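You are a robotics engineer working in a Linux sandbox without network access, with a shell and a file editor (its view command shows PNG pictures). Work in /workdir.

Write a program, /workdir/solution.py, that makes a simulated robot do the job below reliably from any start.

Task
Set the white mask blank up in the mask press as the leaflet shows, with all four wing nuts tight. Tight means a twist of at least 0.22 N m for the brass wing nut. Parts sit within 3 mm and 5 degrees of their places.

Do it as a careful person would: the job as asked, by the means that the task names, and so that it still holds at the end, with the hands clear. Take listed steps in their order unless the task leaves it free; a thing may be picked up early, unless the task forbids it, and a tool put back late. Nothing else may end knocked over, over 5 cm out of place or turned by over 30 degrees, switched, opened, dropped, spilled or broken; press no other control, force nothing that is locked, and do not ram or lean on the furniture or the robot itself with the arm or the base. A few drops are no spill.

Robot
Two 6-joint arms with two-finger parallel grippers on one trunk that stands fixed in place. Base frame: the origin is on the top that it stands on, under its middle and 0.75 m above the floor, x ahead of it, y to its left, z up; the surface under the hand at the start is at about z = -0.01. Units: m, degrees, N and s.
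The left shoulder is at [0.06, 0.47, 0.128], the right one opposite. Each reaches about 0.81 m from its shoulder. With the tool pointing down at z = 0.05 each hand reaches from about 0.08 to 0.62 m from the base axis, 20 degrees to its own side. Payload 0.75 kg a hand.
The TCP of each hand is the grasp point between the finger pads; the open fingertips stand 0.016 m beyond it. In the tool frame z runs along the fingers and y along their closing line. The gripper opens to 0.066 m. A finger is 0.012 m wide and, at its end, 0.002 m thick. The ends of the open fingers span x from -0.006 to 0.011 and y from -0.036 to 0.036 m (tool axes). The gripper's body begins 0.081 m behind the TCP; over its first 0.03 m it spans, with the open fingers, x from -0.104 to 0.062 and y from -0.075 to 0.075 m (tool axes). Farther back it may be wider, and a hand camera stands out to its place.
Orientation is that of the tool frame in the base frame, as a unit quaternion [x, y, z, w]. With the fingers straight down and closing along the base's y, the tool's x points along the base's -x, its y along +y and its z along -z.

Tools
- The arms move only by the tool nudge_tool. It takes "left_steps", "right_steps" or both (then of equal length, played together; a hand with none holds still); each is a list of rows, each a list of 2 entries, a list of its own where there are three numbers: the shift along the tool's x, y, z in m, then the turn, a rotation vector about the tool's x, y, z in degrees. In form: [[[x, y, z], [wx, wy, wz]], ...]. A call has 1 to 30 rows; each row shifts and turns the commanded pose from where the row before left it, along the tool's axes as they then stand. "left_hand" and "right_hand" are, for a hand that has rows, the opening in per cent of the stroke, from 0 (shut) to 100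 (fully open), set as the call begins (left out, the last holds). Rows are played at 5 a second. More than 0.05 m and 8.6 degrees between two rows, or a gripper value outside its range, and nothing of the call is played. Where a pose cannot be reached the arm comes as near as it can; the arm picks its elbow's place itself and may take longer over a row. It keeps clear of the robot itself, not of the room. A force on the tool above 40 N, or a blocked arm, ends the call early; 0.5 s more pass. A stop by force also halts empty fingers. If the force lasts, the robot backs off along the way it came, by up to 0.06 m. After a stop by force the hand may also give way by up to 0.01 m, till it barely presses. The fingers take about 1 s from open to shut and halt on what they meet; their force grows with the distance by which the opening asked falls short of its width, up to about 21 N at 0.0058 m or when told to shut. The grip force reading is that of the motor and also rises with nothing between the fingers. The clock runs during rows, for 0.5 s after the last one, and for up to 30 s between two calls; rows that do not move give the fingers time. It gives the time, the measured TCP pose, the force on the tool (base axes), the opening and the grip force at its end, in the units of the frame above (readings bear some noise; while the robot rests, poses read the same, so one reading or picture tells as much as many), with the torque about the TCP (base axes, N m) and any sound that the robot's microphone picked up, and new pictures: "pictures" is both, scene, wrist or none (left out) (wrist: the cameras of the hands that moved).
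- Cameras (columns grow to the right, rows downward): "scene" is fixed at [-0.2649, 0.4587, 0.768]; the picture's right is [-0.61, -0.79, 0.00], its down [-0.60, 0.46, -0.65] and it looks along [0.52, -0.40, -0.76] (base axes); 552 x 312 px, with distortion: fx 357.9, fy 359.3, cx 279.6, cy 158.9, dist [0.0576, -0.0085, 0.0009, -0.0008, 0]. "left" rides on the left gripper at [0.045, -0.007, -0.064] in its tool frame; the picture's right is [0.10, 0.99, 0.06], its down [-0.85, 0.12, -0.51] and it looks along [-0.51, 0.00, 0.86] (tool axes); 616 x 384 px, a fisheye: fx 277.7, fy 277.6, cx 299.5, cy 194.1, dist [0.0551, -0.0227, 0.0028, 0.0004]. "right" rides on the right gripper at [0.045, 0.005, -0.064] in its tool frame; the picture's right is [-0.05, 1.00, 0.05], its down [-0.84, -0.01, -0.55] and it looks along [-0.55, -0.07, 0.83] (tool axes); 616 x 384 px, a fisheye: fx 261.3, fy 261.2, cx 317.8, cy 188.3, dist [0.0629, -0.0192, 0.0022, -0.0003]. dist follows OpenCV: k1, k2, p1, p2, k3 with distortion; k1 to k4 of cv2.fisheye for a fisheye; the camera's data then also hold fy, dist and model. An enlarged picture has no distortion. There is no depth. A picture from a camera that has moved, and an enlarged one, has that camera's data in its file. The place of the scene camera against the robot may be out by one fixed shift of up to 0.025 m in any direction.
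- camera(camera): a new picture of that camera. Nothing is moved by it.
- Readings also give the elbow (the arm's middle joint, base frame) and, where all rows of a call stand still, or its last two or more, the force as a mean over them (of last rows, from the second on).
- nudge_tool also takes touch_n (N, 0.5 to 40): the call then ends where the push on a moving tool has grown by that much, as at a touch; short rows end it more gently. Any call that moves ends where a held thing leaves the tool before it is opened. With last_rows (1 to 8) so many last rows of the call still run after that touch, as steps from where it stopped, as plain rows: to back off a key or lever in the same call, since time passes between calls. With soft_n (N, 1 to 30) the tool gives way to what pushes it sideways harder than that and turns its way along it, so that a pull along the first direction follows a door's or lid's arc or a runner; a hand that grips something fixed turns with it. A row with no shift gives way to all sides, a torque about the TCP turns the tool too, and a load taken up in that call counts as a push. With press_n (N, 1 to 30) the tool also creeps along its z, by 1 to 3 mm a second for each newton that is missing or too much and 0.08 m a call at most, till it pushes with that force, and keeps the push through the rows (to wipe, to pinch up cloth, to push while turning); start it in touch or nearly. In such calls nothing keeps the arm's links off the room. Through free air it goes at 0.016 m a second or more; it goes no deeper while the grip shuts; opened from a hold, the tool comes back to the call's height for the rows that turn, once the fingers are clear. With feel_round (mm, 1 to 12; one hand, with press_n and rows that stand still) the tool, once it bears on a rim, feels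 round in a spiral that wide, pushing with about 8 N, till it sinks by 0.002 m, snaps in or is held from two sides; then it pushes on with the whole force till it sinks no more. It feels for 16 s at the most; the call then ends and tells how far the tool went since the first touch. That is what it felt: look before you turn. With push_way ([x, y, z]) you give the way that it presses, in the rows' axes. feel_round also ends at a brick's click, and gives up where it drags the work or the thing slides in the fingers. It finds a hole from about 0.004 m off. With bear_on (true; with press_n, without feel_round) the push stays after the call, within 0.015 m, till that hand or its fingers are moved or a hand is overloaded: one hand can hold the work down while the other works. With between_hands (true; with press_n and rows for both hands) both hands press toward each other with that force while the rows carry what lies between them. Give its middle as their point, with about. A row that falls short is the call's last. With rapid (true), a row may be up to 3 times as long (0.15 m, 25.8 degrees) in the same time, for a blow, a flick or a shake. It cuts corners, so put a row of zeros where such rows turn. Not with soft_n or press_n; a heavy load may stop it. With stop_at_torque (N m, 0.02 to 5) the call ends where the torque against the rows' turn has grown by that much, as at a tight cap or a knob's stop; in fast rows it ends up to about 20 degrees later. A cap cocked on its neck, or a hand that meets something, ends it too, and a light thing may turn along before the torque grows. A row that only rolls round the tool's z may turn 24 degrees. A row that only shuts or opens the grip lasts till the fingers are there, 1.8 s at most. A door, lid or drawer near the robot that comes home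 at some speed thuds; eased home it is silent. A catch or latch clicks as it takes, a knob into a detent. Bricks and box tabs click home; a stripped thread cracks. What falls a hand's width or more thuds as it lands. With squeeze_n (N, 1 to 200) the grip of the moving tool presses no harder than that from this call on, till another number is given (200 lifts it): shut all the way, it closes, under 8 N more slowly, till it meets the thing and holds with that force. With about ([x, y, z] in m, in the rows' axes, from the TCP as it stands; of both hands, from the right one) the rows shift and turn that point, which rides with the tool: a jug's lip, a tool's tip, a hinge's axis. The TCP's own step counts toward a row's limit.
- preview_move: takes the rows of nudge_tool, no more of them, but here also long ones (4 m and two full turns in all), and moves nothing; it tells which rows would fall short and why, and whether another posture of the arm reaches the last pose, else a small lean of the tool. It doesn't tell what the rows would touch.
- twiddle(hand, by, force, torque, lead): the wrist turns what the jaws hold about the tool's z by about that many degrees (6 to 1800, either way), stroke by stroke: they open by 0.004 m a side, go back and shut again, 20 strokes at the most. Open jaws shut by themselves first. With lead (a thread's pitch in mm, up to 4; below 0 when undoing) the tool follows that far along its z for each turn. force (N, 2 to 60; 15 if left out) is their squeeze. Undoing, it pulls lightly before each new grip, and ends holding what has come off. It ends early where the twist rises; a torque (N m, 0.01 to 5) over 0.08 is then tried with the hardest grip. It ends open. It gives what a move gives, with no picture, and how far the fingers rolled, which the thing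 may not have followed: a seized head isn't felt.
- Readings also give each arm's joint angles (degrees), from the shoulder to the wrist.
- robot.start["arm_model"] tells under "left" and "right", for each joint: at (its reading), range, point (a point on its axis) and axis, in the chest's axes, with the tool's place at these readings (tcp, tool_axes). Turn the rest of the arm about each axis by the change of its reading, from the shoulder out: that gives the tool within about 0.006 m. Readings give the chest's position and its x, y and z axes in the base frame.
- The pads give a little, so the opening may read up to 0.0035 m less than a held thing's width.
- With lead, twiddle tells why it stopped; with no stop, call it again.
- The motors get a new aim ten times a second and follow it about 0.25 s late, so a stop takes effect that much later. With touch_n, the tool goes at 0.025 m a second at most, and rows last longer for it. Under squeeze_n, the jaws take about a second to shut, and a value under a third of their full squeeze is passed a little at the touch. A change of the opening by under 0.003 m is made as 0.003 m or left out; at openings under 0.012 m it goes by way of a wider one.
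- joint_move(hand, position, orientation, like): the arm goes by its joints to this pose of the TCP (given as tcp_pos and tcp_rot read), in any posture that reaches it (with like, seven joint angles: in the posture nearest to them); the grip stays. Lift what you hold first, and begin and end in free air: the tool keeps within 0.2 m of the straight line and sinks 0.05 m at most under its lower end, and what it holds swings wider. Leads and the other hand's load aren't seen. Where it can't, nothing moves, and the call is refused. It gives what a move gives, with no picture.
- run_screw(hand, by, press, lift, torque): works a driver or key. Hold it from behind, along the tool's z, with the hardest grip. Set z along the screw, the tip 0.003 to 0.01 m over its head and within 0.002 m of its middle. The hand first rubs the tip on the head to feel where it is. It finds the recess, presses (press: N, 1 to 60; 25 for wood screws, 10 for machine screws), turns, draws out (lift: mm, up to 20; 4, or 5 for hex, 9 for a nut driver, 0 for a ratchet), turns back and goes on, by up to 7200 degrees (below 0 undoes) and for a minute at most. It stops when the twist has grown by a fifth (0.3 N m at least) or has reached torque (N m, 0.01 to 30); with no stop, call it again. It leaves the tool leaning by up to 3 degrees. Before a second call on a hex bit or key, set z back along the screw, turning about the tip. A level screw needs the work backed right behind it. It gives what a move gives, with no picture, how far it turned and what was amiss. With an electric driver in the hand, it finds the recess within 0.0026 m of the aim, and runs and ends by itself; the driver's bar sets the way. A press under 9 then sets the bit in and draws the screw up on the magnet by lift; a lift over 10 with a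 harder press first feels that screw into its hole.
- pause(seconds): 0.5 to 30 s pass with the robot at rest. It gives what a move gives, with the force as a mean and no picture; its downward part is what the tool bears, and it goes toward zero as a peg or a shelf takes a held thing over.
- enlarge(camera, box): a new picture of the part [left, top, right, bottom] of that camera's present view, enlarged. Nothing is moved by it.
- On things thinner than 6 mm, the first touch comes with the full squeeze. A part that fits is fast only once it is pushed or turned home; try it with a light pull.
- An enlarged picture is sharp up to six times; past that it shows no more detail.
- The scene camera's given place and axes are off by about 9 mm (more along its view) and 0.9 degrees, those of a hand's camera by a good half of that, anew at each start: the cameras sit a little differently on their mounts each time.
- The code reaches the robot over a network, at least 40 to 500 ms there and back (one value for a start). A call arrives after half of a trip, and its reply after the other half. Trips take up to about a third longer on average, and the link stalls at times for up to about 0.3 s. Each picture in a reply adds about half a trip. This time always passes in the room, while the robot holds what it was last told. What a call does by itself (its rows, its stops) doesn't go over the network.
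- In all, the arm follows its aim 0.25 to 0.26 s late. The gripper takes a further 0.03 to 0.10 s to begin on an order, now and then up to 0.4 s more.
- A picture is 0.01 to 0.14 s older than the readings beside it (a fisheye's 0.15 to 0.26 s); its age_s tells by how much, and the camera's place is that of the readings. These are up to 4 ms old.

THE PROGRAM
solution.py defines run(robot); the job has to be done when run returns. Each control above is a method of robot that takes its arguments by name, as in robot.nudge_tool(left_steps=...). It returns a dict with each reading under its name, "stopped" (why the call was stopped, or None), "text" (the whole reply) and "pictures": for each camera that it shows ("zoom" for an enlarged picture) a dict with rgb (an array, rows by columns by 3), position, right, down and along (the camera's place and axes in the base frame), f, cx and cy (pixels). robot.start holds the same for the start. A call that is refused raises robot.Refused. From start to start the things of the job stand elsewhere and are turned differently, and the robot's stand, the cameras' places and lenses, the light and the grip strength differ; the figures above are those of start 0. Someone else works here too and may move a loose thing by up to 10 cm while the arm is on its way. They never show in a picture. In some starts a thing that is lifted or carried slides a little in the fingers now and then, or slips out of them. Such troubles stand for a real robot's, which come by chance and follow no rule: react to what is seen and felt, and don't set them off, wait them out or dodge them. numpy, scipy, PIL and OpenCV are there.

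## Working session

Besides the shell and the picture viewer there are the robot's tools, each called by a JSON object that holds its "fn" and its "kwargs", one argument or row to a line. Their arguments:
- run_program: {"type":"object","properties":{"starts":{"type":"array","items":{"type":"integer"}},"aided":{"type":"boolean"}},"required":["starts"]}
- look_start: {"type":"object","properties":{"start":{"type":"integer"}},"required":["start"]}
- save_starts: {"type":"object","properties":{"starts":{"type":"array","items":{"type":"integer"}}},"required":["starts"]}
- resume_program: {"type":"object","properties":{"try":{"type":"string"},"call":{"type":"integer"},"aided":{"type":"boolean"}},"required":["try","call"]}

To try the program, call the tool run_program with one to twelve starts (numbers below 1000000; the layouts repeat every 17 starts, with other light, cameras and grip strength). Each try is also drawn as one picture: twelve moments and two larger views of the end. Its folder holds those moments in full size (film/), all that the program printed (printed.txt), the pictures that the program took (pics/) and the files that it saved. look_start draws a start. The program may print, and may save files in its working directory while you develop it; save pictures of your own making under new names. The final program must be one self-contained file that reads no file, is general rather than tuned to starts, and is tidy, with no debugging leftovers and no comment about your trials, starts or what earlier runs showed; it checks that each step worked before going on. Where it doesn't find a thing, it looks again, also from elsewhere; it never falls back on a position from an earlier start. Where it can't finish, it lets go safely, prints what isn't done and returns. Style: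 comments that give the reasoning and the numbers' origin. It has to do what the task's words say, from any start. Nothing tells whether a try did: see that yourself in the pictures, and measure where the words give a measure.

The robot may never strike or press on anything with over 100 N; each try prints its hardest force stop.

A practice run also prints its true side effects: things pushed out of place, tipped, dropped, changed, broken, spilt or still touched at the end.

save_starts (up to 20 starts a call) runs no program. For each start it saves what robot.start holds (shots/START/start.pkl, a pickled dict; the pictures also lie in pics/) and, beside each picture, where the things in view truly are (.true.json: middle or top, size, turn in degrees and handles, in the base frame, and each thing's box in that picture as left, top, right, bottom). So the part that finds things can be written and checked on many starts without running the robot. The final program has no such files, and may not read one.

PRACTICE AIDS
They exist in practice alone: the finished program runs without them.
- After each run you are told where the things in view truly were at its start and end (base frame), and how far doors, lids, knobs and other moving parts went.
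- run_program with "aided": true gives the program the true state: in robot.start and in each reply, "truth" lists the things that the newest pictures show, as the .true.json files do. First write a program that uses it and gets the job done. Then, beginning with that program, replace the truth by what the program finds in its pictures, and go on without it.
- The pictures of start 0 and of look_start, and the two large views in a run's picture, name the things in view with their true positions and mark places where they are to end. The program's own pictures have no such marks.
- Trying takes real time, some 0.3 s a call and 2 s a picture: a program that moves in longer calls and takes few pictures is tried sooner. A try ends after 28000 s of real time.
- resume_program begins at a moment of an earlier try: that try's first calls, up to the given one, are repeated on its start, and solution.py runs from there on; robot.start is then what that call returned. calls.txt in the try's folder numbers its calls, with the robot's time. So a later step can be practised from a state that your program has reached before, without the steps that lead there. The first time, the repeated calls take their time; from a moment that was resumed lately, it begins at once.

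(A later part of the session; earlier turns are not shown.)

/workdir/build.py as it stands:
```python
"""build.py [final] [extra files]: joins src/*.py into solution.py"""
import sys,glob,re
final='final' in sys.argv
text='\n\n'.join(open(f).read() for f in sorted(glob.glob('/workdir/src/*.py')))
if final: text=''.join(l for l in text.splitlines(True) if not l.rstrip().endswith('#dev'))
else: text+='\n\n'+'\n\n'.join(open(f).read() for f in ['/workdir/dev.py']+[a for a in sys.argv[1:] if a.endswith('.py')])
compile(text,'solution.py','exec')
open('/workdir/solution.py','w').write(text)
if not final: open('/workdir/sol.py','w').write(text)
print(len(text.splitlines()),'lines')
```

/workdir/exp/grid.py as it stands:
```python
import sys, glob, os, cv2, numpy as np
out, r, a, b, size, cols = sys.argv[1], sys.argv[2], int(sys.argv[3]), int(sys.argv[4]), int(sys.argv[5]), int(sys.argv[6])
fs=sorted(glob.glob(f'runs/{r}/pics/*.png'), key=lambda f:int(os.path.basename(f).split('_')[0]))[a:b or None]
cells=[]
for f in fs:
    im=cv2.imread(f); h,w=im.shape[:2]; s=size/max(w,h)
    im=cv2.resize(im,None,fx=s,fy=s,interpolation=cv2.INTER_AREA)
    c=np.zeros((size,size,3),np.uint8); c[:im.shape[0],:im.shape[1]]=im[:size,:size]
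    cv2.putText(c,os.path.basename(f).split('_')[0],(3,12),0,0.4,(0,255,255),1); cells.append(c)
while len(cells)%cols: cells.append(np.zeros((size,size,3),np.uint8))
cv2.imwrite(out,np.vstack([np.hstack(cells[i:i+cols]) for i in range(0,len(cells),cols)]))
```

View /tmp/s1.png

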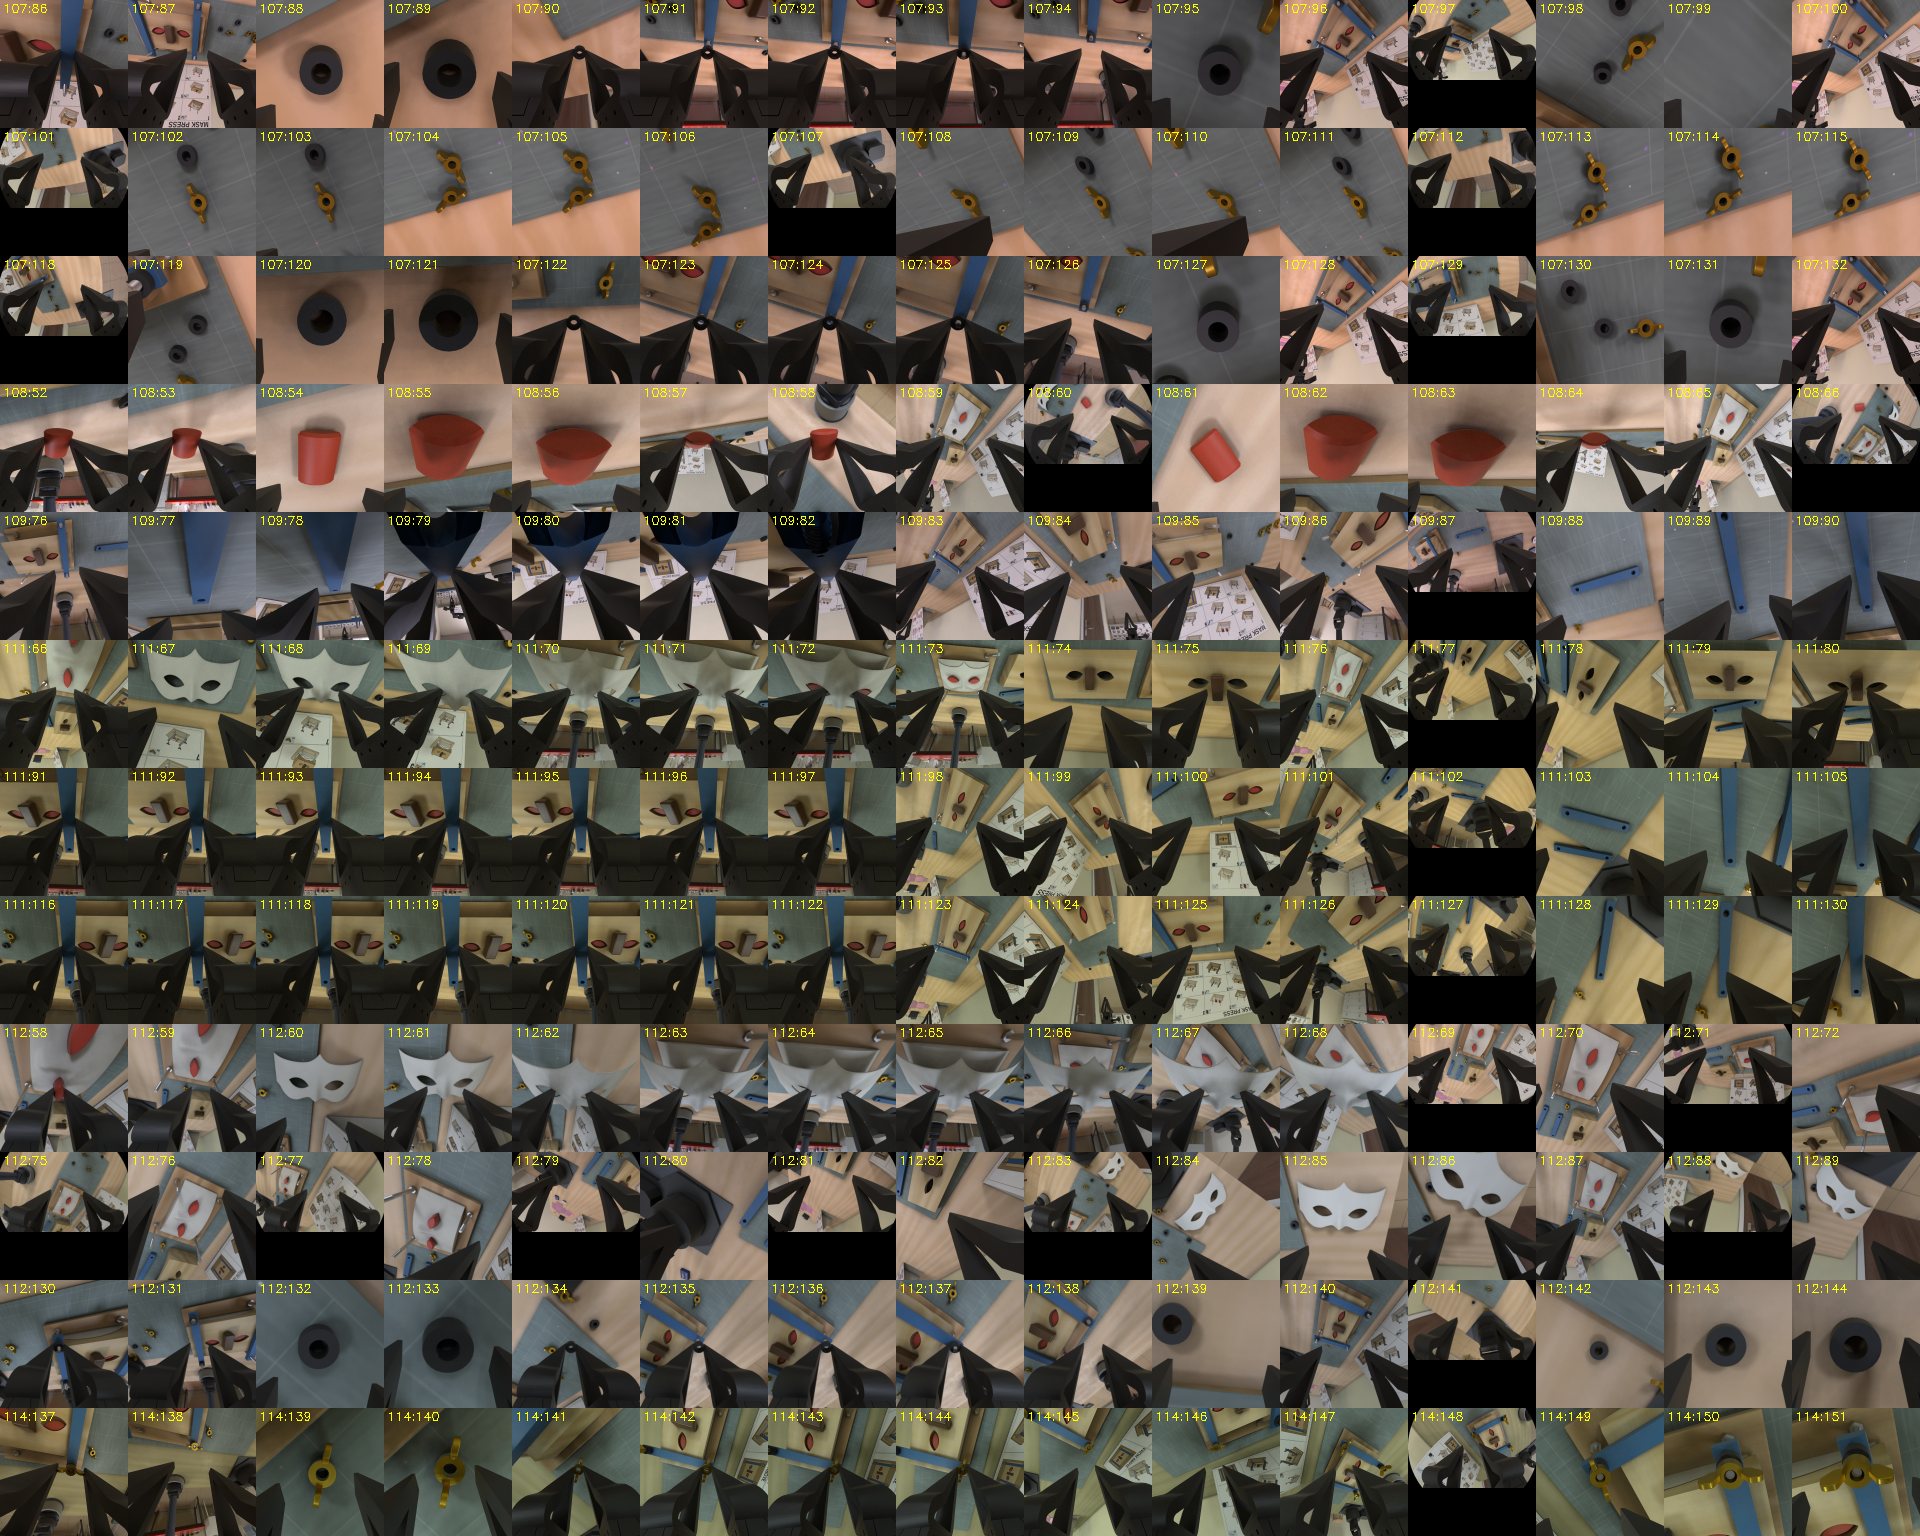

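View /tmp/s2.png

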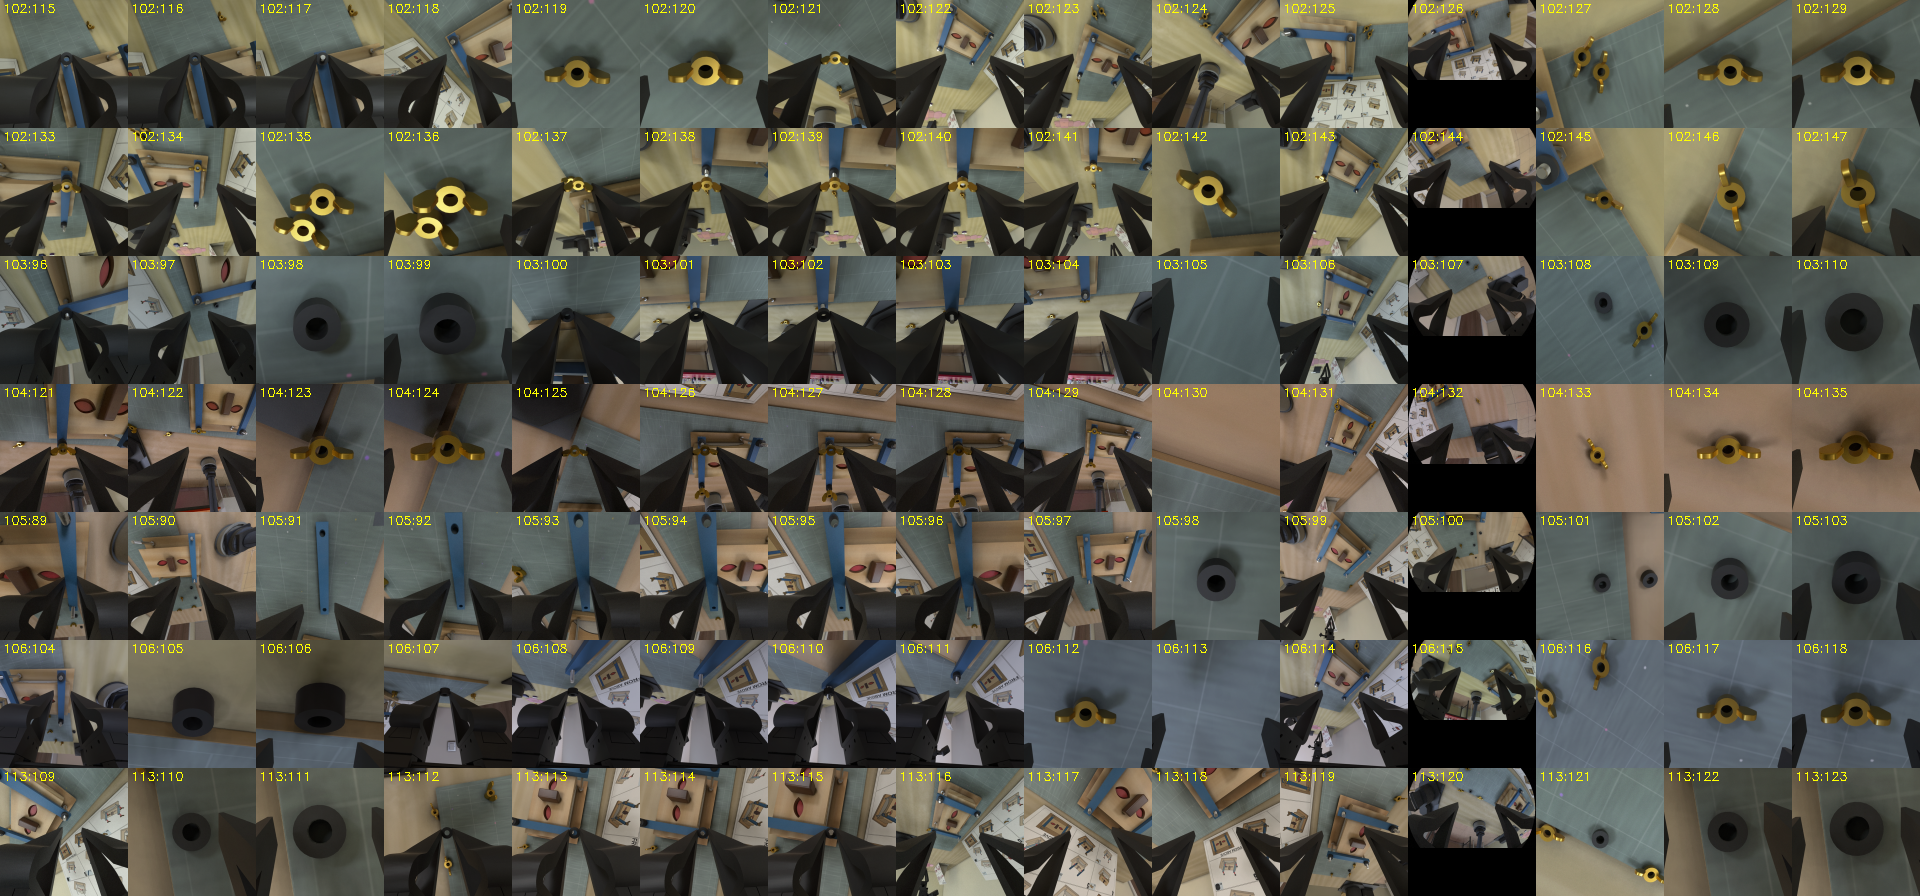

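```bash
cd /workdir && cp solution.py keep_final_v1.py && cp -r src keep_src_v1 && sed -n 8,41p src/j_job.py && sed -n 148,213p src/j_job.py && sed -n 302,335p src/j_job.py && cat src/c_parts.py | grep -v '^$' | sed -n 1,400p | grep -n -i -E -A14 "def mask|mask =" | cut -c1-150 | head -90; cat exp/x23.py
```

```text
    `clear` up it may move sideways. Only in the last `touch` mm may the fingers
    meet something. The part has to come to rest `within` so many mm of the place."""

    def __init__(self, scene, kind, T, entry, release, clear, touch=2, within=3):
        self.scene, self.kind, self.local = scene, kind, pose(T[:3, 3] * scene.scale, T[:3, :3])
        self.entry, self.release, self.clear = np.multiply((entry, release, clear), scene.scale)
        self.free = self.release + touch
        self.guided = max(0.6 * self.release + 0.4 * self.entry, self.free - 2)     # from here it cannot but slide home
        self.within, self.part = within, None

    def at(self, height=0.0):
        return self.scene.press.pose @ shifted(z=height) @ self.local


def make_seats(scene):
    """The leaflet's steps, each a list of seats. Heights follow from stacking the parts' models."""
    block, mask, mould, bar, collar, nut = scene.kinds
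    block_z, mask_z, mould_z = 17.2, 23.0, 24.3
    bar_z = mould_z + MOULD_TOP
    collar_z = bar_z + BAR_HEIGHT
    nut_z = collar_z + COLLAR_HEIGHT

    def on_studs(kind, places, z, release, **more):
        entry = STUD_TOP - z
        return [Seat(scene, kind, shifted(*place, z), entry, release, entry + 14, **more) for place in places]

    return [[Seat(scene, block, shifted(z=block_z) @ eye, 35.4, 4, 58) for eye in EYES],
            [Seat(scene, mask, shifted(z=mask_z), 26.2, 20.5, 60, touch=8)],       # the fingertips end on the blocks
            [Seat(scene, mould, shifted(z=mould_z), 23, 0.5, 98)],
            on_studs(bar, STUDS[:2] * (1, 0), bar_z, 2),
            on_studs(collar, STUDS, collar_z, 3),
            on_studs(nut, STUDS, nut_z + THREAD, 0.5, within=4.5)]


    def measure(self, move):
        """Sees the held part and the press in one picture; gives how far the part is over its seat."""
        self.scene.track_press(self.check_held(move))
        return self.height(move)

    def bring(self, move):
        """Carries the part to just over its seat, measuring twice on the way down."""
        arm, seat = move.arm, move.target.seat
        self.scene.travel(arm, self.holding(move, seat.at(seat.clear)))
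        for height, within in ((6, 1.5), (2.5, 0.6)):
            self.measure(move)
            self.check_room(move, seat.at(seat.free))
            arm.settle(self.holding(move, seat.at(seat.entry + height)), within)

    def height(self, move):
        """How far the held part is over its seat."""
        return (inv(move.target.seat.at()) @ move.arm.hand @ move.arm.held.pose @ inv(move.leave.twin))[2, 3]

    def lower(self, move):
        """Lowers the part in short steps. The soft arm presses with only a few
        newtons where it catches, and small sidesteps then find the way in. The
        part is eased up for each of them, or friction would keep it where it is."""
        arm, seat = move.arm, move.target.seat
        sidesteps = [(0, 0), (0, 0), *circle(1.6, 4), *circle(3.4, 6)]
        caught, reached = 0, self.height(move)
        while reached > seat.release + 1.2 and caught < (len(sidesteps) if reached > seat.guided else 3):
            aim = max(reached - (4 if reached > seat.entry - 5 else 9), seat.release - (caught > 0))
            for height in [reached + 1] * (caught > 1) + [aim]:
                arm.slide(self.holding(move, shifted(*sidesteps[caught]) @ seat.at(height)), 3, free=False)
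            note('  lower', aim, (inv(seat.at()) @ arm.hand @ arm.held.pose @ inv(move.leave.twin))[:3, 3], arm.reading('wrist_force'))  #dev
            caught = 0 if self.height(move) < reached - 1 else caught + 1
            reached = min(reached, self.height(move))

    def insert(self, move):
        """The part is let go only once it is seen to be in: it might have slid up in the fingers instead."""
        arm, seat = move.arm, move.target.seat
        for _ in range(3):
            self.bring(move)
            self.lower(move)
            if self.measure(move) < seat.guided:
                self.let_go(move, 70)
                return
            note('TROUBLE not in', self.height(move))  #dev
            arm.slide(arm.stretched(shifted(z=seat.clear - self.height(move)) @ arm.hand, 8), 5)
        raise Trouble(f"the {seat.kind.name} does not go in")

    def check_seated(self, arm, seat):
        """Looks, from up to three sides, whether a part sits in the seat as the task asks."""
        scene, kind = self.scene, seat.kind
        thing = Thing(kind.shape, seat.at(), kind)
        scene.fitted.append(thing)
        for roll in (None, 70, -70):
            with contextlib.suppress(Trouble):
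                scene.visit(arm, thing.middle, 130 + kind.shape.radius, roll)
                view, others = arm.zoom([thing.middle], 200), scene.hiders(thing)
                scene.track_press(view)
                fit = Fit([view], kind.shape, thing.pose, 3, (0.7, 0.7, 4, 2, 2, 2), others)
                show('seated', view, thing.shape, fit, others)  #dev
                note('SEATED', seat.kind.name, step_of(inv(seat.at()) @ fit.pose), fit.score)  #dev
                distance, angle = apart(*(T @ pose(kind.shape.middle) for T in (fit.pose, thing.pose)))
                seen = fit.score > 0.6 and scene.plausible(view, kind, fit, others) > 0.3
                if seen and distance < seat.within and angle < 5:
                    seat.part = thing
                    return
        scene.fitted.remove(thing)

    def do(self):
        self.persist(self.scene.survey, 2)
        checkpoint(self)  #dev
        self.steps = make_seats(self.scene)
        for seats in self.steps:
            self.persist(partial(self.fill, seats), 6 + 3 * len(seats))
        wrenches = [Wrench(self.scene, self.steps[-1][k]) for k in (0, 2, 1, 3)]
        self.wrenches = wrenches  #dev
        self.persist(partial(self.tighten, wrenches), 8)
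        self.tight = True

    def finish(self):
        """Clears the hands away, and tells what is left to do."""
        for step in (self.withdraw, *(partial(self.scene.park, arm) for arm in self.scene.arms)):
            with contextlib.suppress(Trouble, self.robot.Refused):
                step()
        left = [f"placing a {seat.kind.name}" for seats in self.steps for seat in seats if not seat.part]
        left += ["placing the parts"] * (not self.steps) + ["tightening the wing nuts"] * (not self.tight)
        print(f"Not done: {', '.join(left)}." if left else "The mask is in the press and all four wing nuts are tight.")


def run(robot):
    job = Job(robot)
    try:
        job.do()
    except (Trouble, robot.Refused) as trouble:
        print(f"Stopped: {trouble}.")
    finally:
        job.finish()
38:def mask_shape():
39-    half = np.array([(14, -31), (20, -31.8), (30, -36), (40, -40.4), (50, -41.5), (60, -39.5), (70, -33.5),
40-                     (75, -27.5), (80, -19.5), (85, -14.5), (90.2, -11), (90.2, 44), (80, 39.3), (70, 36.7),
41-                     (60, 35), (50, 34), (40, 33.7), (30, 34), (20, 35.3), (10, 39.5), (5, 43), (0, 48.5)])
42-    edges = arched_rim(np.vstack([half, half[-2::-1] * [-1, 1]]), MASK_TOP, MASK_RADIUS, 4).edges
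43-    on_nose = (abs(edges[:, 0, 0]) < 14) & (edges[:, 0, 1] < 0)     # it stands out of the arch
44-    slats = [[(x, y, arch(x, MASK_TOP, MASK_RADIUS) - z) for x in (a, a + 20) for y in (-39, 39) for z in (0, 2)]
45-             for a in range(-90, 90, 20)]
46-    nose = [(0, 10, MASK_TOP), (-12, -33, MASK_TOP), (12, -33, MASK_TOP), (0, -39, MASK_TOP + 11)]
47-    shape = Shape([edges[~on_nose]], slats + [nose])
48-    for outline in EYE_RIMS:
49-        shape += arched_rim(outline, MASK_TOP, MASK_RADIUS, 2)
50-    return shape
51-def mould_shape():
52-    body = prism(oblong(195.6, 102.5), 0, MOULD_TOP, 5)
--
139:    mask = Kind("mask", 1, sized(mask_shape()), None,
140-                [(same, range(0, 360, 5)), (turned(x=31), range(0, 360, 5))], [same],
141-                [grip for yaw in (90, -90)
142-                 for grip in grips((0, -6.3, 28), 49, range(-30, 31, 10), yaw=yaw, swings=True)],
143-                squeeze=8, spare=11, give=5)
144-    mould = Kind("top mould", 1, sized(mould_shape()), None, [(same, range(0, 360, 4))], [same],
145-                 [grip for yaw, width, cost in ((90, 19.2, 0), (-90, 19.2, 0), (0, 43.75, 2), (180, 43.75, 2))
146-                  for grip in grips((0, 0, 57), width, range(-40, 41, 10), yaw=yaw, cost=cost)])
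147-    bar = Kind("clamp bar", 2, sized(bar_shape()), lambda r, g, b: b - np.maximum(r + 0.3, g + 0.1),
148-               [(same, range(0, 180, 2))], [same, HALF_TURN, flip, flip @ HALF_TURN],
149-               grips((0, 0, 4.5), 18.9, (-10, 0, 10), yaw=90) + grips((0, 0, 7), 18.9, yaw=90, cost=1))
150-    collar = Kind("collar", 4, sized(collar_shape()), lambda r, g, b: -0.4 - np.maximum(r, b),
151-                  [(same, [0]), (turned(x=90), range(0, 180, 12)), (turned(x=35), range(0, 360, 24))],
152-                  [turned(z=yaw) @ side for yaw in range(0, 360, 15) for side in (same, flip)],
153-                  grips((0, 0, 4.5), 18.07) + grips((0, 0, 7), 18.07, cost=1)
def x23(robot):
    j = restore(robot, '/workdir/runs/041_start50/cp633.pkl'); s = j.scene; j.steps = make_seats(s)
    for seats in j.steps:
        for x in seats: x.part = next((t for t in s.fitted if norm(t.pose[:2, 3] - x.at()[:2, 3]) < 4 and t.kind is x.kind), None)
    j.persist(partial(j.fill, j.steps[-1]), 3)
    wrenches = [Wrench(s, j.steps[-1][k]) for k in (0, 2, 1, 3)]
    j.persist(partial(j.tighten, wrenches), 8); j.tight = True; j.finish()
run = devrun(x23)
```

```bash
cd /workdir && ./py exp/grid.py /tmp/g112.png 046_start112 61 69 420 4
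```

```text
(no output)
```

View /tmp/g112.png

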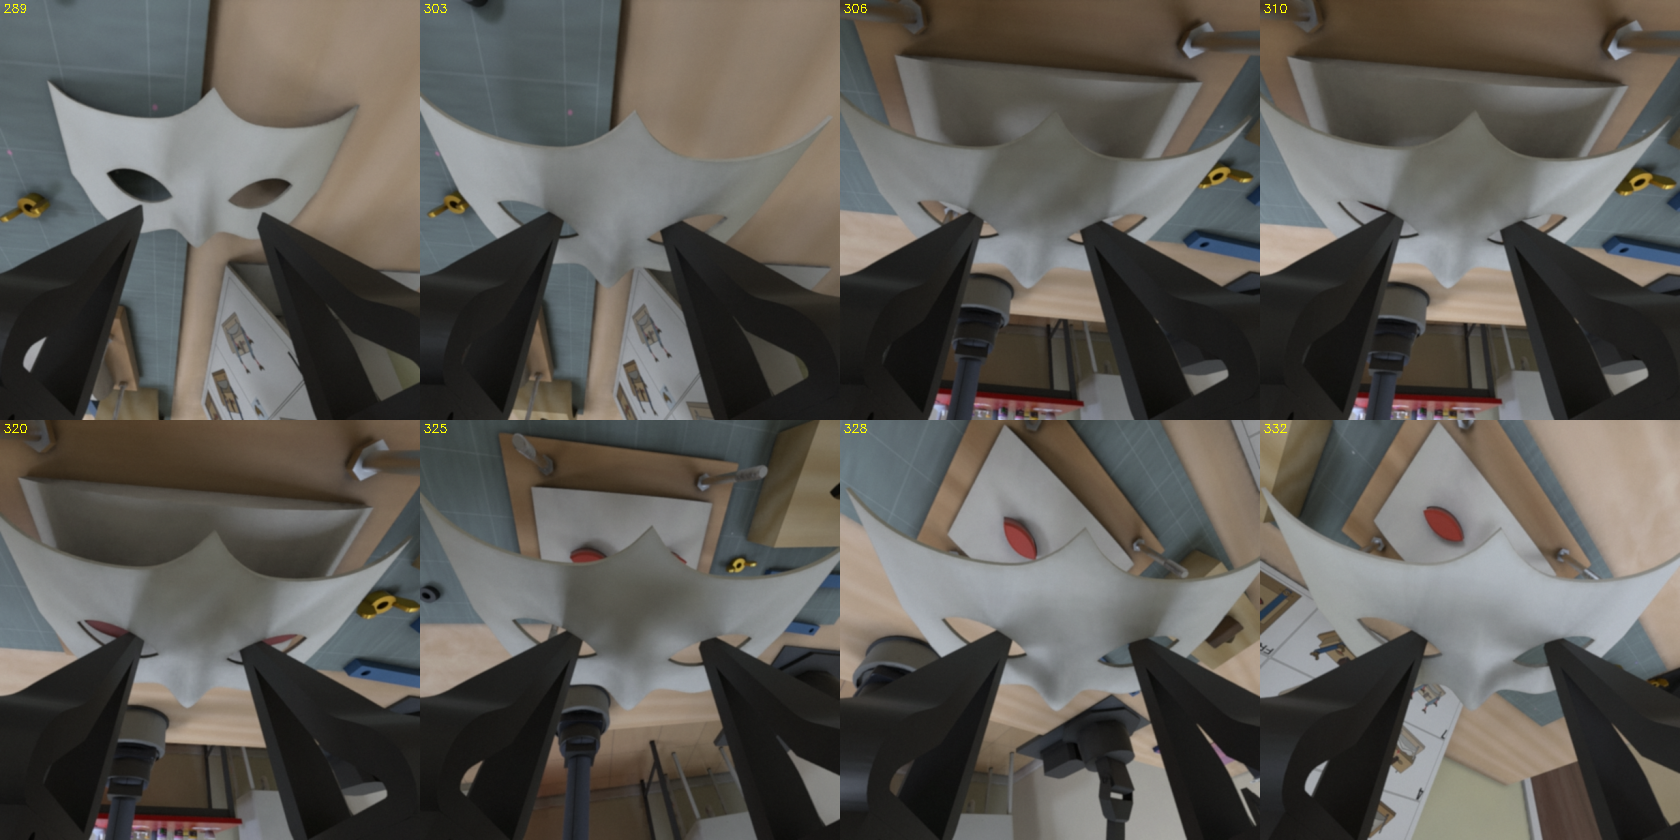

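```bash
cd /workdir && grep -n -E "^(EYE|MASK_|STROKE|def finger_shape|def almond|def arch)" -A3 src/*.py | cut -c1-170 | head -50; awk '/def plausible/,/def enlist/' src/g_scene.py | head -75; awk '/def track_held/,0' src/g_scene.py | head -40; python3 build.py
```

```text
src/b_shapes.py:124:def almond(length, width, n=12):
src/b_shapes.py-125-    """The eye's outline: two circular arcs."""
src/b_shapes.py-126-    radius = (length ** 2 + width ** 2) / (4 * width)
src/b_shapes.py-127-    a = np.arcsin(length / 2 / radius) * np.linspace(1, -1, n, endpoint=False)
--
src/c_parts.py:14:EYES = [pose((side * 37.1, -3.84, 0), (0, 0, side * 10)) for side in (1, -1)]
src/c_parts.py:15:EYE_RIMS = [apply(eye, at_height(almond(41.8, 19.45), 0))[:, :2] for eye in EYES]
src/c_parts.py-16-HALF_TURN = turned(z=180)
src/c_parts.py-17-DOWN = np.diag([-1.0, 1, -1, 1])       # the tool with its fingers straight down
src/c_parts.py-18-
--
src/c_parts.py:20:def arch(x, top, radius):
src/c_parts.py-21-    return top - radius + np.sqrt(radius ** 2 - x ** 2)
src/c_parts.py-22-
src/c_parts.py-23-
src/c_parts.py:24:def arched_rim(outline, top, radius, pitch):
src/c_parts.py-25-    x = outline[:, 0]
src/c_parts.py-26-    normal = np.column_stack([x, 0 * x, arch(x, radius, radius)]) / radius
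src/c_parts.py-27-    return rim(at_height(outline, arch(x, top, radius)), normal, pitch)
--
src/c_parts.py:90:def finger_shape(opening):
src/c_parts.py-91-    """Both fingers in the tool's frame; only the edges near their tips are straight."""
src/c_parts.py-92-    tip = [(9.29, 0, 15.2), (9.29, 0.25, 15.2), (-1.26, 0.25, 15.2), (-1.26, 0, 15.2)]
src/c_parts.py-93-    waist = [(23.6, 4.45, -30), (16.7, 23.3, -30), (-17.6, 23.3, -30), (-17.6, 4.45, -30)]
--
src/e_arm.py:6:STROKE = 66.0
src/e_arm.py-7-STILL = [[0, 0, 0], [0, 0, 0]]
src/e_arm.py-8-
src/e_arm.py-9-
    def plausible(self, view, kind, fit, others):
        """From 0 to 1: whether enough of a fitted part is in sight, and in its own colour."""
        in_sight = min(1, 1.8 * fit.count / max(1, len(showing(kind.shape, fit.pose, view.camera[:3, 3]))))
        if kind.colour is None:
            return in_sight
        inside = view.outline([Thing(kind.shape, fit.pose)], 0) & ~view.outline([view.fingers])
        return in_sight * min(1, 1.5 * (inside & (kind.colour(*view.channels) > 0)).sum() / max(1, inside.sum()))

    def enlist(self, kind, fit):
    def track_held(self, view, *guesses):
        """Measures where a part sits in the fingers, as it may have slid or swung; gives whether it could."""
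        held, hand = view.arm.held, view.hand

        def fitted(T):
            return Fit([view], held.shape, T, 2, (2, 0.5, 2, 2, 8, 4), [self.press], hand[:3, :3])

        fit = best_of(fitted(hand @ T) for T in (held.pose, *guesses))
        if fit.score < 0.8:
            sight = unit(apply(hand, held.middle) - view.camera[:3, 3])
            poses = [pose(depth * sight) @ hand @ about((4, 0, 13), (0, angle, 0)) @ held.pose
                     for depth in (0, -4, 4, 8) for angle in range(-32, 33, 4)]
            found = sweep(view, held.shape, poses, 10, min(held.kind.cell, 1), plane=facing(sight))
            fit = best_of([fit, *(fitted(T) for _, T in found[:3])])
        show('held', view, held.shape, fit)  #dev
        if fit.score < 0.55 or fit.count < 20:
            return False
        note('  held moved', apply(inv(hand) @ fit.pose, held.shape.middle) - held.middle, rotvec(inv(hand) @ fit.pose @ held.back))  #dev
        held.put(inv(hand) @ fit.pose)
        return True
2170 lines
```

{"fn": "run_program", "kwargs": {
  "starts": [107,111],
  "aided": true
}}

```text
start 107: the program ran to its end; ended at 2242 s after 1793 calls; force stops 0; side effects: none; picture: runs/047_start107/film.png
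truly, at the start (base frame, m): mask press middle [0.297, 0.021, 0.064], turned -94.0 degrees; red eye block middle [0.335, 0.307, 0.033], turned -160.0 degrees; red eye block middle [0.225, 0.394, 0.033], turned 138.0 degrees; white mask blank middle [0.463, 0.298, 0.025], turned 172.0 degrees; wooden top mould middle [0.346, -0.258, 0.042], turned -103.0 degrees; blue clamp bar middle [0.243, -0.307, 0.012], turned 162.0 degrees; blue clamp bar middle [0.179, -0.297, 0.012], turned 157.0 degrees; black collar middle [0.165, -0.105, 0.002], turned -163.0 degrees; black collar middle [0.287, 0.2, 0.011], turned -65.0 degrees; black collar middle [0.261, 0.264, 0.011], turned 65.0 degrees; black collar middle [0.402, 0.363, 0.011], turned -180.0 degrees; brass wing nut middle [0.299, 0.242, 0.017], turned 83.0 degrees; brass wing nut middle [0.298, 0.346, 0.017], turned -76.0 degrees; brass wing nut middle [0.331, 0.374, 0.017], turned 0.0 degrees; brass wing nut middle [0.195, -0.195, 0.017], turned -6.0 degrees; press project board middle [0.316, -0.001, 0.001], turned -94.0 degrees
truly, at the end (base frame, m): mask press middle [0.295, 0.021, 0.064], turned -94.0 degrees; red eye block middle [0.294, 0.061, 0.053], turned 74.0 degrees; red eye block middle [0.288, -0.017, 0.053], turned 96.0 degrees; wooden top mould middle [0.295, 0.022, 0.071], turned -94.0 degrees; blue clamp bar middle [0.29, -0.059, 0.092], turned -94.0 degrees; blue clamp bar middle [0.301, 0.101, 0.091], turned 86.0 degrees; black collar middle [0.361, -0.063, 0.103], turned -101.0 degrees; black collar middle [0.217, -0.052, 0.103], turned 21.0 degrees; black collar middle [0.373, 0.096, 0.102], turned -72.0 degrees; black collar middle [0.23, 0.107, 0.102], turned -103.0 degrees; brass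 wing nut middle [0.23, 0.106, 0.118], turned 141.0 degrees; brass wing nut middle [0.373, 0.096, 0.118], turned -32.0 degrees; brass wing nut middle [0.361, -0.064, 0.119], turned 170.0 degrees; brass wing nut middle [0.218, -0.053, 0.119], turned 178.0 degrees; purple ribbon reel middle [0.08, -0.726, 0.005], turned 86.0 degrees
The mask is in the press and all four wing nuts are tight.

start 111: the program ran to its end; ended at 2569 s after 1846 calls; force stops 0; side effects: none; picture: runs/047_start111/film.png
truly, at the start (base frame, m): mask press middle [0.253, 0.0, 0.062], turned -84.0 degrees; red eye block middle [0.245, 0.196, 0.033], turned -100.0 degrees; red eye block middle [0.257, 0.411, 0.024], turned 161.0 degrees; white mask blank middle [0.326, 0.23, 0.03], turned 93.0 degrees; wooden top mould middle [0.306, -0.254, 0.042], turned -84.0 degrees; blue clamp bar middle [0.216, -0.28, 0.013], turned -162.0 degrees; blue clamp bar middle [0.126, -0.29, 0.011], turned -159.0 degrees; black collar middle [0.126, 0.273, 0.004], turned 96.0 degrees; black collar middle [0.198, 0.285, 0.013], turned -54.0 degrees; black collar middle [0.358, 0.405, 0.004], turned 126.0 degrees; brass wing nut middle [0.231, 0.256, 0.018], turned -168.0 degrees; brass wing nut middle [0.249, 0.321, 0.018], turned 86.0 degrees; brass wing nut middle [0.192, 0.404, 0.009], turned -102.0 degrees; brass wing nut middle [0.126, -0.15, 0.009], turned 160.0 degrees; press project board middle [0.268, -0.003, 0.003], turned -90.0 degrees; press leaflet middle [0.549, 0.071, 0.132], turned -91.0 degrees
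truly, at the end (base frame, m): mask press middle [0.253, -0.001, 0.062], turned -84.0 degrees; red eye block middle [0.245, 0.035, 0.052], turned -94.0 degrees; red eye block middle [0.252, -0.037, 0.052], turned 107.0 degrees; wooden top mould middle [0.253, 0.0, 0.069], turned -84.0 degrees; blue clamp bar middle [0.261, -0.074, 0.089], turned -84.0 degrees; blue clamp bar middle [0.246, 0.075, 0.088], turned -84.0 degrees; black collar middle [0.193, -0.081, 0.099], turned -24.0 degrees; black collar middle [0.312, 0.081, 0.099], turned 41.0 degrees; black collar middle [0.328, -0.069, 0.099], turned -46.0 degrees; black collar middle [0.179, 0.067, 0.099], turned 148.0 degrees; brass wing nut middle [0.178, 0.067, 0.113], turned 95.0 degrees; brass wing nut middle [0.313, 0.081, 0.113], turned -88.0 degrees; brass wing nut middle [0.327, -0.069, 0.114], turned 128.0 degrees; brass wing nut middle [0.193, -0.082, 0.114], turned -62.0 degrees; purple ribbon reel middle [0.093, -0.744, 0.007], turned -90.0 degrees
The mask is in the press and all four wing nuts are tight.
```

```bash
cd /workdir && grep -h -B4 TROUBLE runs/047_start1*/log.txt | cut -c1-150 | head -50; awk '/def recognise/,/def plausible/' src/g_scene.py; grep -n -A12 "def channels\|self.channels" src/d_vision.py | head -40; sed -n 1,13p src/c_parts.py; sed -n 90,135p src/c_parts.py
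```

```text
 424s c483 SEATED collar [-0.26  0.24 -0.95  0.16  0.26 -0.03] 0.86
 424s c483 CHECKPOINT 483
 425s c483 PLAN collar left 1.16 from [292. 196.  12.] to [378.3  92.7 104.3] yaw -94.0 tilt 0.1 seat w 19.00 lean 0.00 0.56 0.60
 430s c487 v98 rec_lar[0.51] l score 0.51 n 78 [292.6 196.7   7.6] yaw 0.2 tilt 0.1
 430s c487 TROUBLE the collar is no longer where it was
--
 439s c497 v101 rec_lar[0.98_0.45_0.54_0.50] l score 0.98 n 79 [292.4 197.2   7.9] yaw 1.6 tilt 0.3
 439s c497 FOUND collar [292.41 197.18  12.85] [292.4 197.2   7.9] yaw 1.6 tilt 0.3
 440s c497 PLAN collar left 1.22 from [268. 261.  13.] to [378.   92.  104.3] yaw -94.2 tilt 0.1 seat w 19.00 lean 0.00 0.62 0.60
 444s c501 v102 rec_lar[0.00] l score 0.00 n 69 [280.4 247.5  12. ] yaw 0.4 tilt 1.2
 444s c501 TROUBLE the collar is no longer where it was
--
 494s c552 SEATED collar [-0.47 -0.18 -0.69 -0.33  0.15  0.12] 0.90
 494s c552 CHECKPOINT 552
 497s c556 PLAN collar left 1.67 from [292. 197.  13.] to [223.1 -56.9 104.2] yaw -94.2 tilt 0.1 seat w 19.00 lean 10.00 0.63 0.93
 500s c560 v113 rec_lar[0.59] l score 0.59 n 79 [293.2 196.7   7.4] yaw 1.5 tilt 0.2
 500s c560 TROUBLE the collar is no longer where it was
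--
 771s c722 SEATED wing nut [-0.34 -0.27 -1.84 -0.48  0.61 -0.46] 0.89
 771s c722 CHECKPOINT 722
 821s c874 PLAN wing nut left 6.98 from [194. 403.   9.] to [331.2 -68.4 114.1] yaw -83.7 tilt 0.1 seat w 38.89 lean 40.00 4.26 3.95
 826s c879 v133 rec_nut[0.00] l score 0.00 n 172 [182.7 397.    5. ] yaw 77.3 tilt 5.6
 826s c879 TROUBLE the wing nut is no longer where it was
    def recognise(self, view, kind, poses, reach, others, lenient=False):
        """The part's best fit near any of the poses, or None if it is not there."""
        cell = max(kind.cell, reach / 55)
        fits = []
        for _, T in sweep(view, kind.shape, poses, reach, cell):
            if len(fits) < 4 and all(apart(T, fit.pose)[1] > 14 for fit in fits):
                for off in (5 * cell, 2 * kind.cell):
                    fit = Fit([view], kind.shape, T, off, (10, 10, 4, 8, 8, 10), others)
                    T = fit.pose
                fit.score *= self.plausible(view, kind, fit, others)
                fits.append(fit)
        best = best_of(fits)
        show('rec_' + kind.name[-3:] + fmt([f.score for f in fits]).replace(' ', '_'), view, kind.shape, best, others)  #dev
        # The few edges of a small part are sooner met by chance.
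        return best if best.score > (0.6 if lenient or kind.shape.radius > 50 else 0.74) else None

    def plausible(self, view, kind, fit, others):
37:    def channels(self):
38-        """Red, green and blue without the camera's tint; the picture's middle brightness counts as 0."""
39-        even = cv2.GaussianBlur(self.image, (0, 0), self.focus[0] / 900) - self.arm.tint.astype(np.float32)
40-        return np.moveaxis(even - np.percentile(even[::8, ::8, 1], 65), 2, 0)
41-
42-    def pixels(self, points):
43-        """Where points of the camera's frame show."""
44-        if self.lens is None:
45-            return points[..., :2] / points[..., 2:].clip(1) * self.focus + self.centre
46-        angle = np.arctan2(norm(points[..., :2], axis=-1), points[..., 2])
47-        return unit(points[..., :2]) * np.interp(angle, *self.lens)[..., None] * self.focus + self.centre
48-
49-    def project(self, points):
# ---------------------------------------------------------------------------
# The parts, as measured from pictures of a set whose base plate is 224 mm
# long; one common scale is found while the job runs. A part's origin is the
# middle of its underside, with x along the mask and y toward its brow.
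# ---------------------------------------------------------------------------

PLATE_TOP, DOME_TOP, STUD_TOP = 15.55, 54.23, 107.64
PLATE_FOOT = -1.8                      # the plate's rounded edge hides its foot
BOARD = 8.5                            # thickness of the board under the press
DOME_RADIUS, MASK_RADIUS, MASK_TOP = 142.45, 144.5, 33.2
BLOCK_HEIGHT, MOULD_TOP, HANDLE_TOP = 51.25, 49.9, 69.75
BAR_HEIGHT, COLLAR_HEIGHT, HUB_HEIGHT, WINGSPAN = 11.4, 9.45, 9.48, 39.4
STUDS = oblong(152.28, 136.96)
def finger_shape(opening):
    """Both fingers in the tool's frame; only the edges near their tips are straight."""
    tip = [(9.29, 0, 15.2), (9.29, 0.25, 15.2), (-1.26, 0.25, 15.2), (-1.26, 0, 15.2)]
    waist = [(23.6, 4.45, -30), (16.7, 23.3, -30), (-17.6, 23.3, -30), (-17.6, 4.45, -30)]
    root = [(x, y, z) for x in (-28, 29) for y in (6, 40) for z in (-45, -78)]
    shape = Shape()
    for side in (1, -1):
        tips, waists, roots = [(np.array(ring) + (0, opening / 2, 0)) * (1, side, 1) for ring in (tip, waist, root)]
        end = loft([waists[::side], tips[::side]], 1.2)
        shape += Shape([end.edges[end.edges[:, 0, 2] > -22]], end.solids + [np.vstack([waists, roots])])
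    return shape


def palm_shape(mount):
    """The rest of the hand: rail, wrist, the bracket with its housing, and the camera."""
    return (box((-32, -75, -111), (28, 75, -78)) + box((-38, -38, -200), (38, 38, -111))
            + box((-38, -16, -111), (-32, 16, -85)) + box((-70, -16, -131), (-32, 16, -109))
            + box((-22, -22, -12), (22, 22, 12)).moved(pose((-86, 0, -116), (0, 25, 0)))
            + box((-10, -10, -24), (10, 10, -4)).moved(mount))


def leaflet_shape():
    """An A3 sheet that leans back on a foot, facing -x."""
    card = loft([upright(np.array([(-96, 0), (96, 0), (38, 265)]), y) for y in (210, -210)], 12)
    x, z = card.edges[:, 0, 0], card.edges[:, 0, 2]
    return Shape([card.edges[x + 96 - z * 134 / 265 < 1]], card.solids)


class Grip:
    """A way to hold a part: `pose` is the hand's in the part's frame.

    The point `pinch` of the tool comes to `point`; the fingers close along the
    part's y turned by `yaw` (if `endwise`, along its z), and lean about that
    line by `pitch`. A part that `swings` may turn square to the fingers."""

    def __init__(self, point, width, yaw=0, pitch=0, cost=0, fits=True, pinch=(4, 0, 13), endwise=False, swings=False):
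        self.pose = pose(point, (90 * endwise, 0, yaw)) @ DOWN @ turned(y=pitch) @ inv(shifted(*pinch))
        self.width, self.cost = width, cost + (pitch / (12 if swings else 30)) ** 2
        self.fits = fits and not endwise               # whether the part may be put on the press like this
        self.settled = Grip(point, width, yaw) if swings else self

    def askew(self, roll, yaw):
        """The same grip a little out of square, for tight corners; the part may turn square as the jaws shut."""
        grip = copy.copy(self)
        grip.pose = self.pose @ about((4, 0, 13), (roll, 0, yaw))
        grip.cost += (abs(roll) + abs(yaw)) / 3
```

```bash
cd /workdir && ls runs/047_start107 | grep -E "^v0?(98|113|101)" ; grep -n -A22 "^def show" src/dev.py; awk '/^class Fit/,/^def sweep/' src/d_vision.py; sed -n 1,35p src/d_vision.py
```

```text
v098.pkl
v101.pkl
v113.pkl
class Fit:
    """A shape's pose, fitted to the edges in one or more views.

    It starts at T, which is about `off` mm from the truth, and is held to T
    by `spread` (three shifts and three turns, in `axes`). `score` is the share
    of the edges that were met: 0.7 or more for the right pose, as some edges
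    lack contrast, and up to 0.5 by chance; the bounds put on it lie between.
    `information` tells how firmly the pictures alone fix a step of the pose
    in its own frame, and `pull` which way."""

    def __init__(self, views, shape, T, off, spread, others=(), axes=np.eye(3)):
        self.pose, self.score, self.count = T, 0.0, 0
        start = pose(apply(T, shape.middle), axes)
        cameras = [view.camera for view in views]
        hiders = [[*others, view.fingers] for view in views]
        stiffness = 1 / np.square(spread, dtype=float)
        for narrowing in (1, 0.6, 0.35, 0.2, 0):
            matches = []
            for view, camera, hiding in zip(views, cameras, hiders):
                M = inv(camera) @ self.pose
                edges = showing(shape, self.pose, camera[:3, 3], hiding)
                edges = edges[view.covers(view.pixels(apply(M, edges[:, 0])))]
                if len(edges) >= 8:
                    distance = np.median(norm(apply(M, edges[:, 0]), axis=1))
                    reach = int(np.clip(narrowing * off * view.focus[0] / distance, 3, 30))
                    matches.append((view, inv(camera), edges[:, 0], reach, *match_edges(view, edges, M, reach)))
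            if not matches:
                return
            for _ in range(3):
                self.weigh(matches)
                # The prior is about the shape's middle; the step is in the shape's frame.
                turn = axes.T @ self.pose[:3, :3]
                lever = np.radians(np.cross(np.eye(3), shape.middle)).T
                link = np.block([[turn, turn @ lever], [0 * turn, turn]])
                drift = step_of(inv(start) @ self.pose @ inv(T) @ start)
                step = np.linalg.solve(self.information + link.T * stiffness @ link,
                                       self.pull - link.T @ (stiffness * drift))
                self.pose = self.pose @ stepped(step)
        self.weigh(matches)

    def weigh(self, matches):
        self.information, self.pull, met = np.zeros((6, 6)), np.zeros(6), []
        for view, back, points, reach, found, across, weight in matches:
            M = back @ self.pose
            pixels = view.pixels(apply(M, points))
            miss = np.sum((found - pixels) * across, 1)
            slope = np.sum((view.pixels(apply(M, points + 0.1 * np.eye(3)[:, None])) - pixels) * across, 2).T / 0.1
            slope = np.hstack([slope, np.radians(np.cross(points, slope))])
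            # An edge is good to half a pixel, and the models to about 0.15 mm.
            noise = np.hypot(reach / 5, 0.15 * norm(slope[:, :3], axis=1))
            trust = weight / (1 + (miss / (1.5 * noise)) ** 2) / (2 * noise) ** 2
            self.information += slope.T * trust @ slope
            self.pull += slope.T @ (trust * miss)
            met.append(weight * np.exp(-(miss / (2.5 * noise)) ** 2))
        met = np.concatenate(met)
        self.score, self.count = met.mean(), len(met)


def best_of(fits):
    return max(fits, key=lambda fit: fit.score)
# ---------------------------------------------------------------------------
# Vision: a shape's edges are slid over a picture to find it, then fitted.
# ---------------------------------------------------------------------------

class View:
    """A hand camera's picture, with the state of its arm at that moment."""

    def __init__(self, arm, picture):
        self.arm, self.rgb = arm, picture["rgb"]
        self.joints, self.opening = arm.joints_at(picture), arm.opening
        self.focus = np.array([picture["f"], picture.get("fy", picture["f"])])
        self.centre = np.array([picture["cx"], picture["cy"]])
        self.size = np.array(self.rgb.shape[1::-1])
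        self.lens = None
        if picture.get("model") == "fisheye":
            angle = np.linspace(0, 1.5, 300)
            self.lens = angle, angle * np.polyval([*picture["dist"][::-1], 1], angle ** 2)

    @property
    def hand(self):
        return self.arm.hand_at(self.joints)

    @property
    def camera(self):
        return self.hand @ self.arm.mount

    @property
    def fingers(self):
        return Thing(finger_shape(round(self.opening, 1)), self.hand)

    @cached_property
    def image(self):
        """Logarithms make an edge's strength the same in light and in shade."""
        return cv2.GaussianBlur(np.log(self.rgb.astype(np.float32) + 25), (0, 0), 0.8)
grep: src/dev.py: No such file or directory
```

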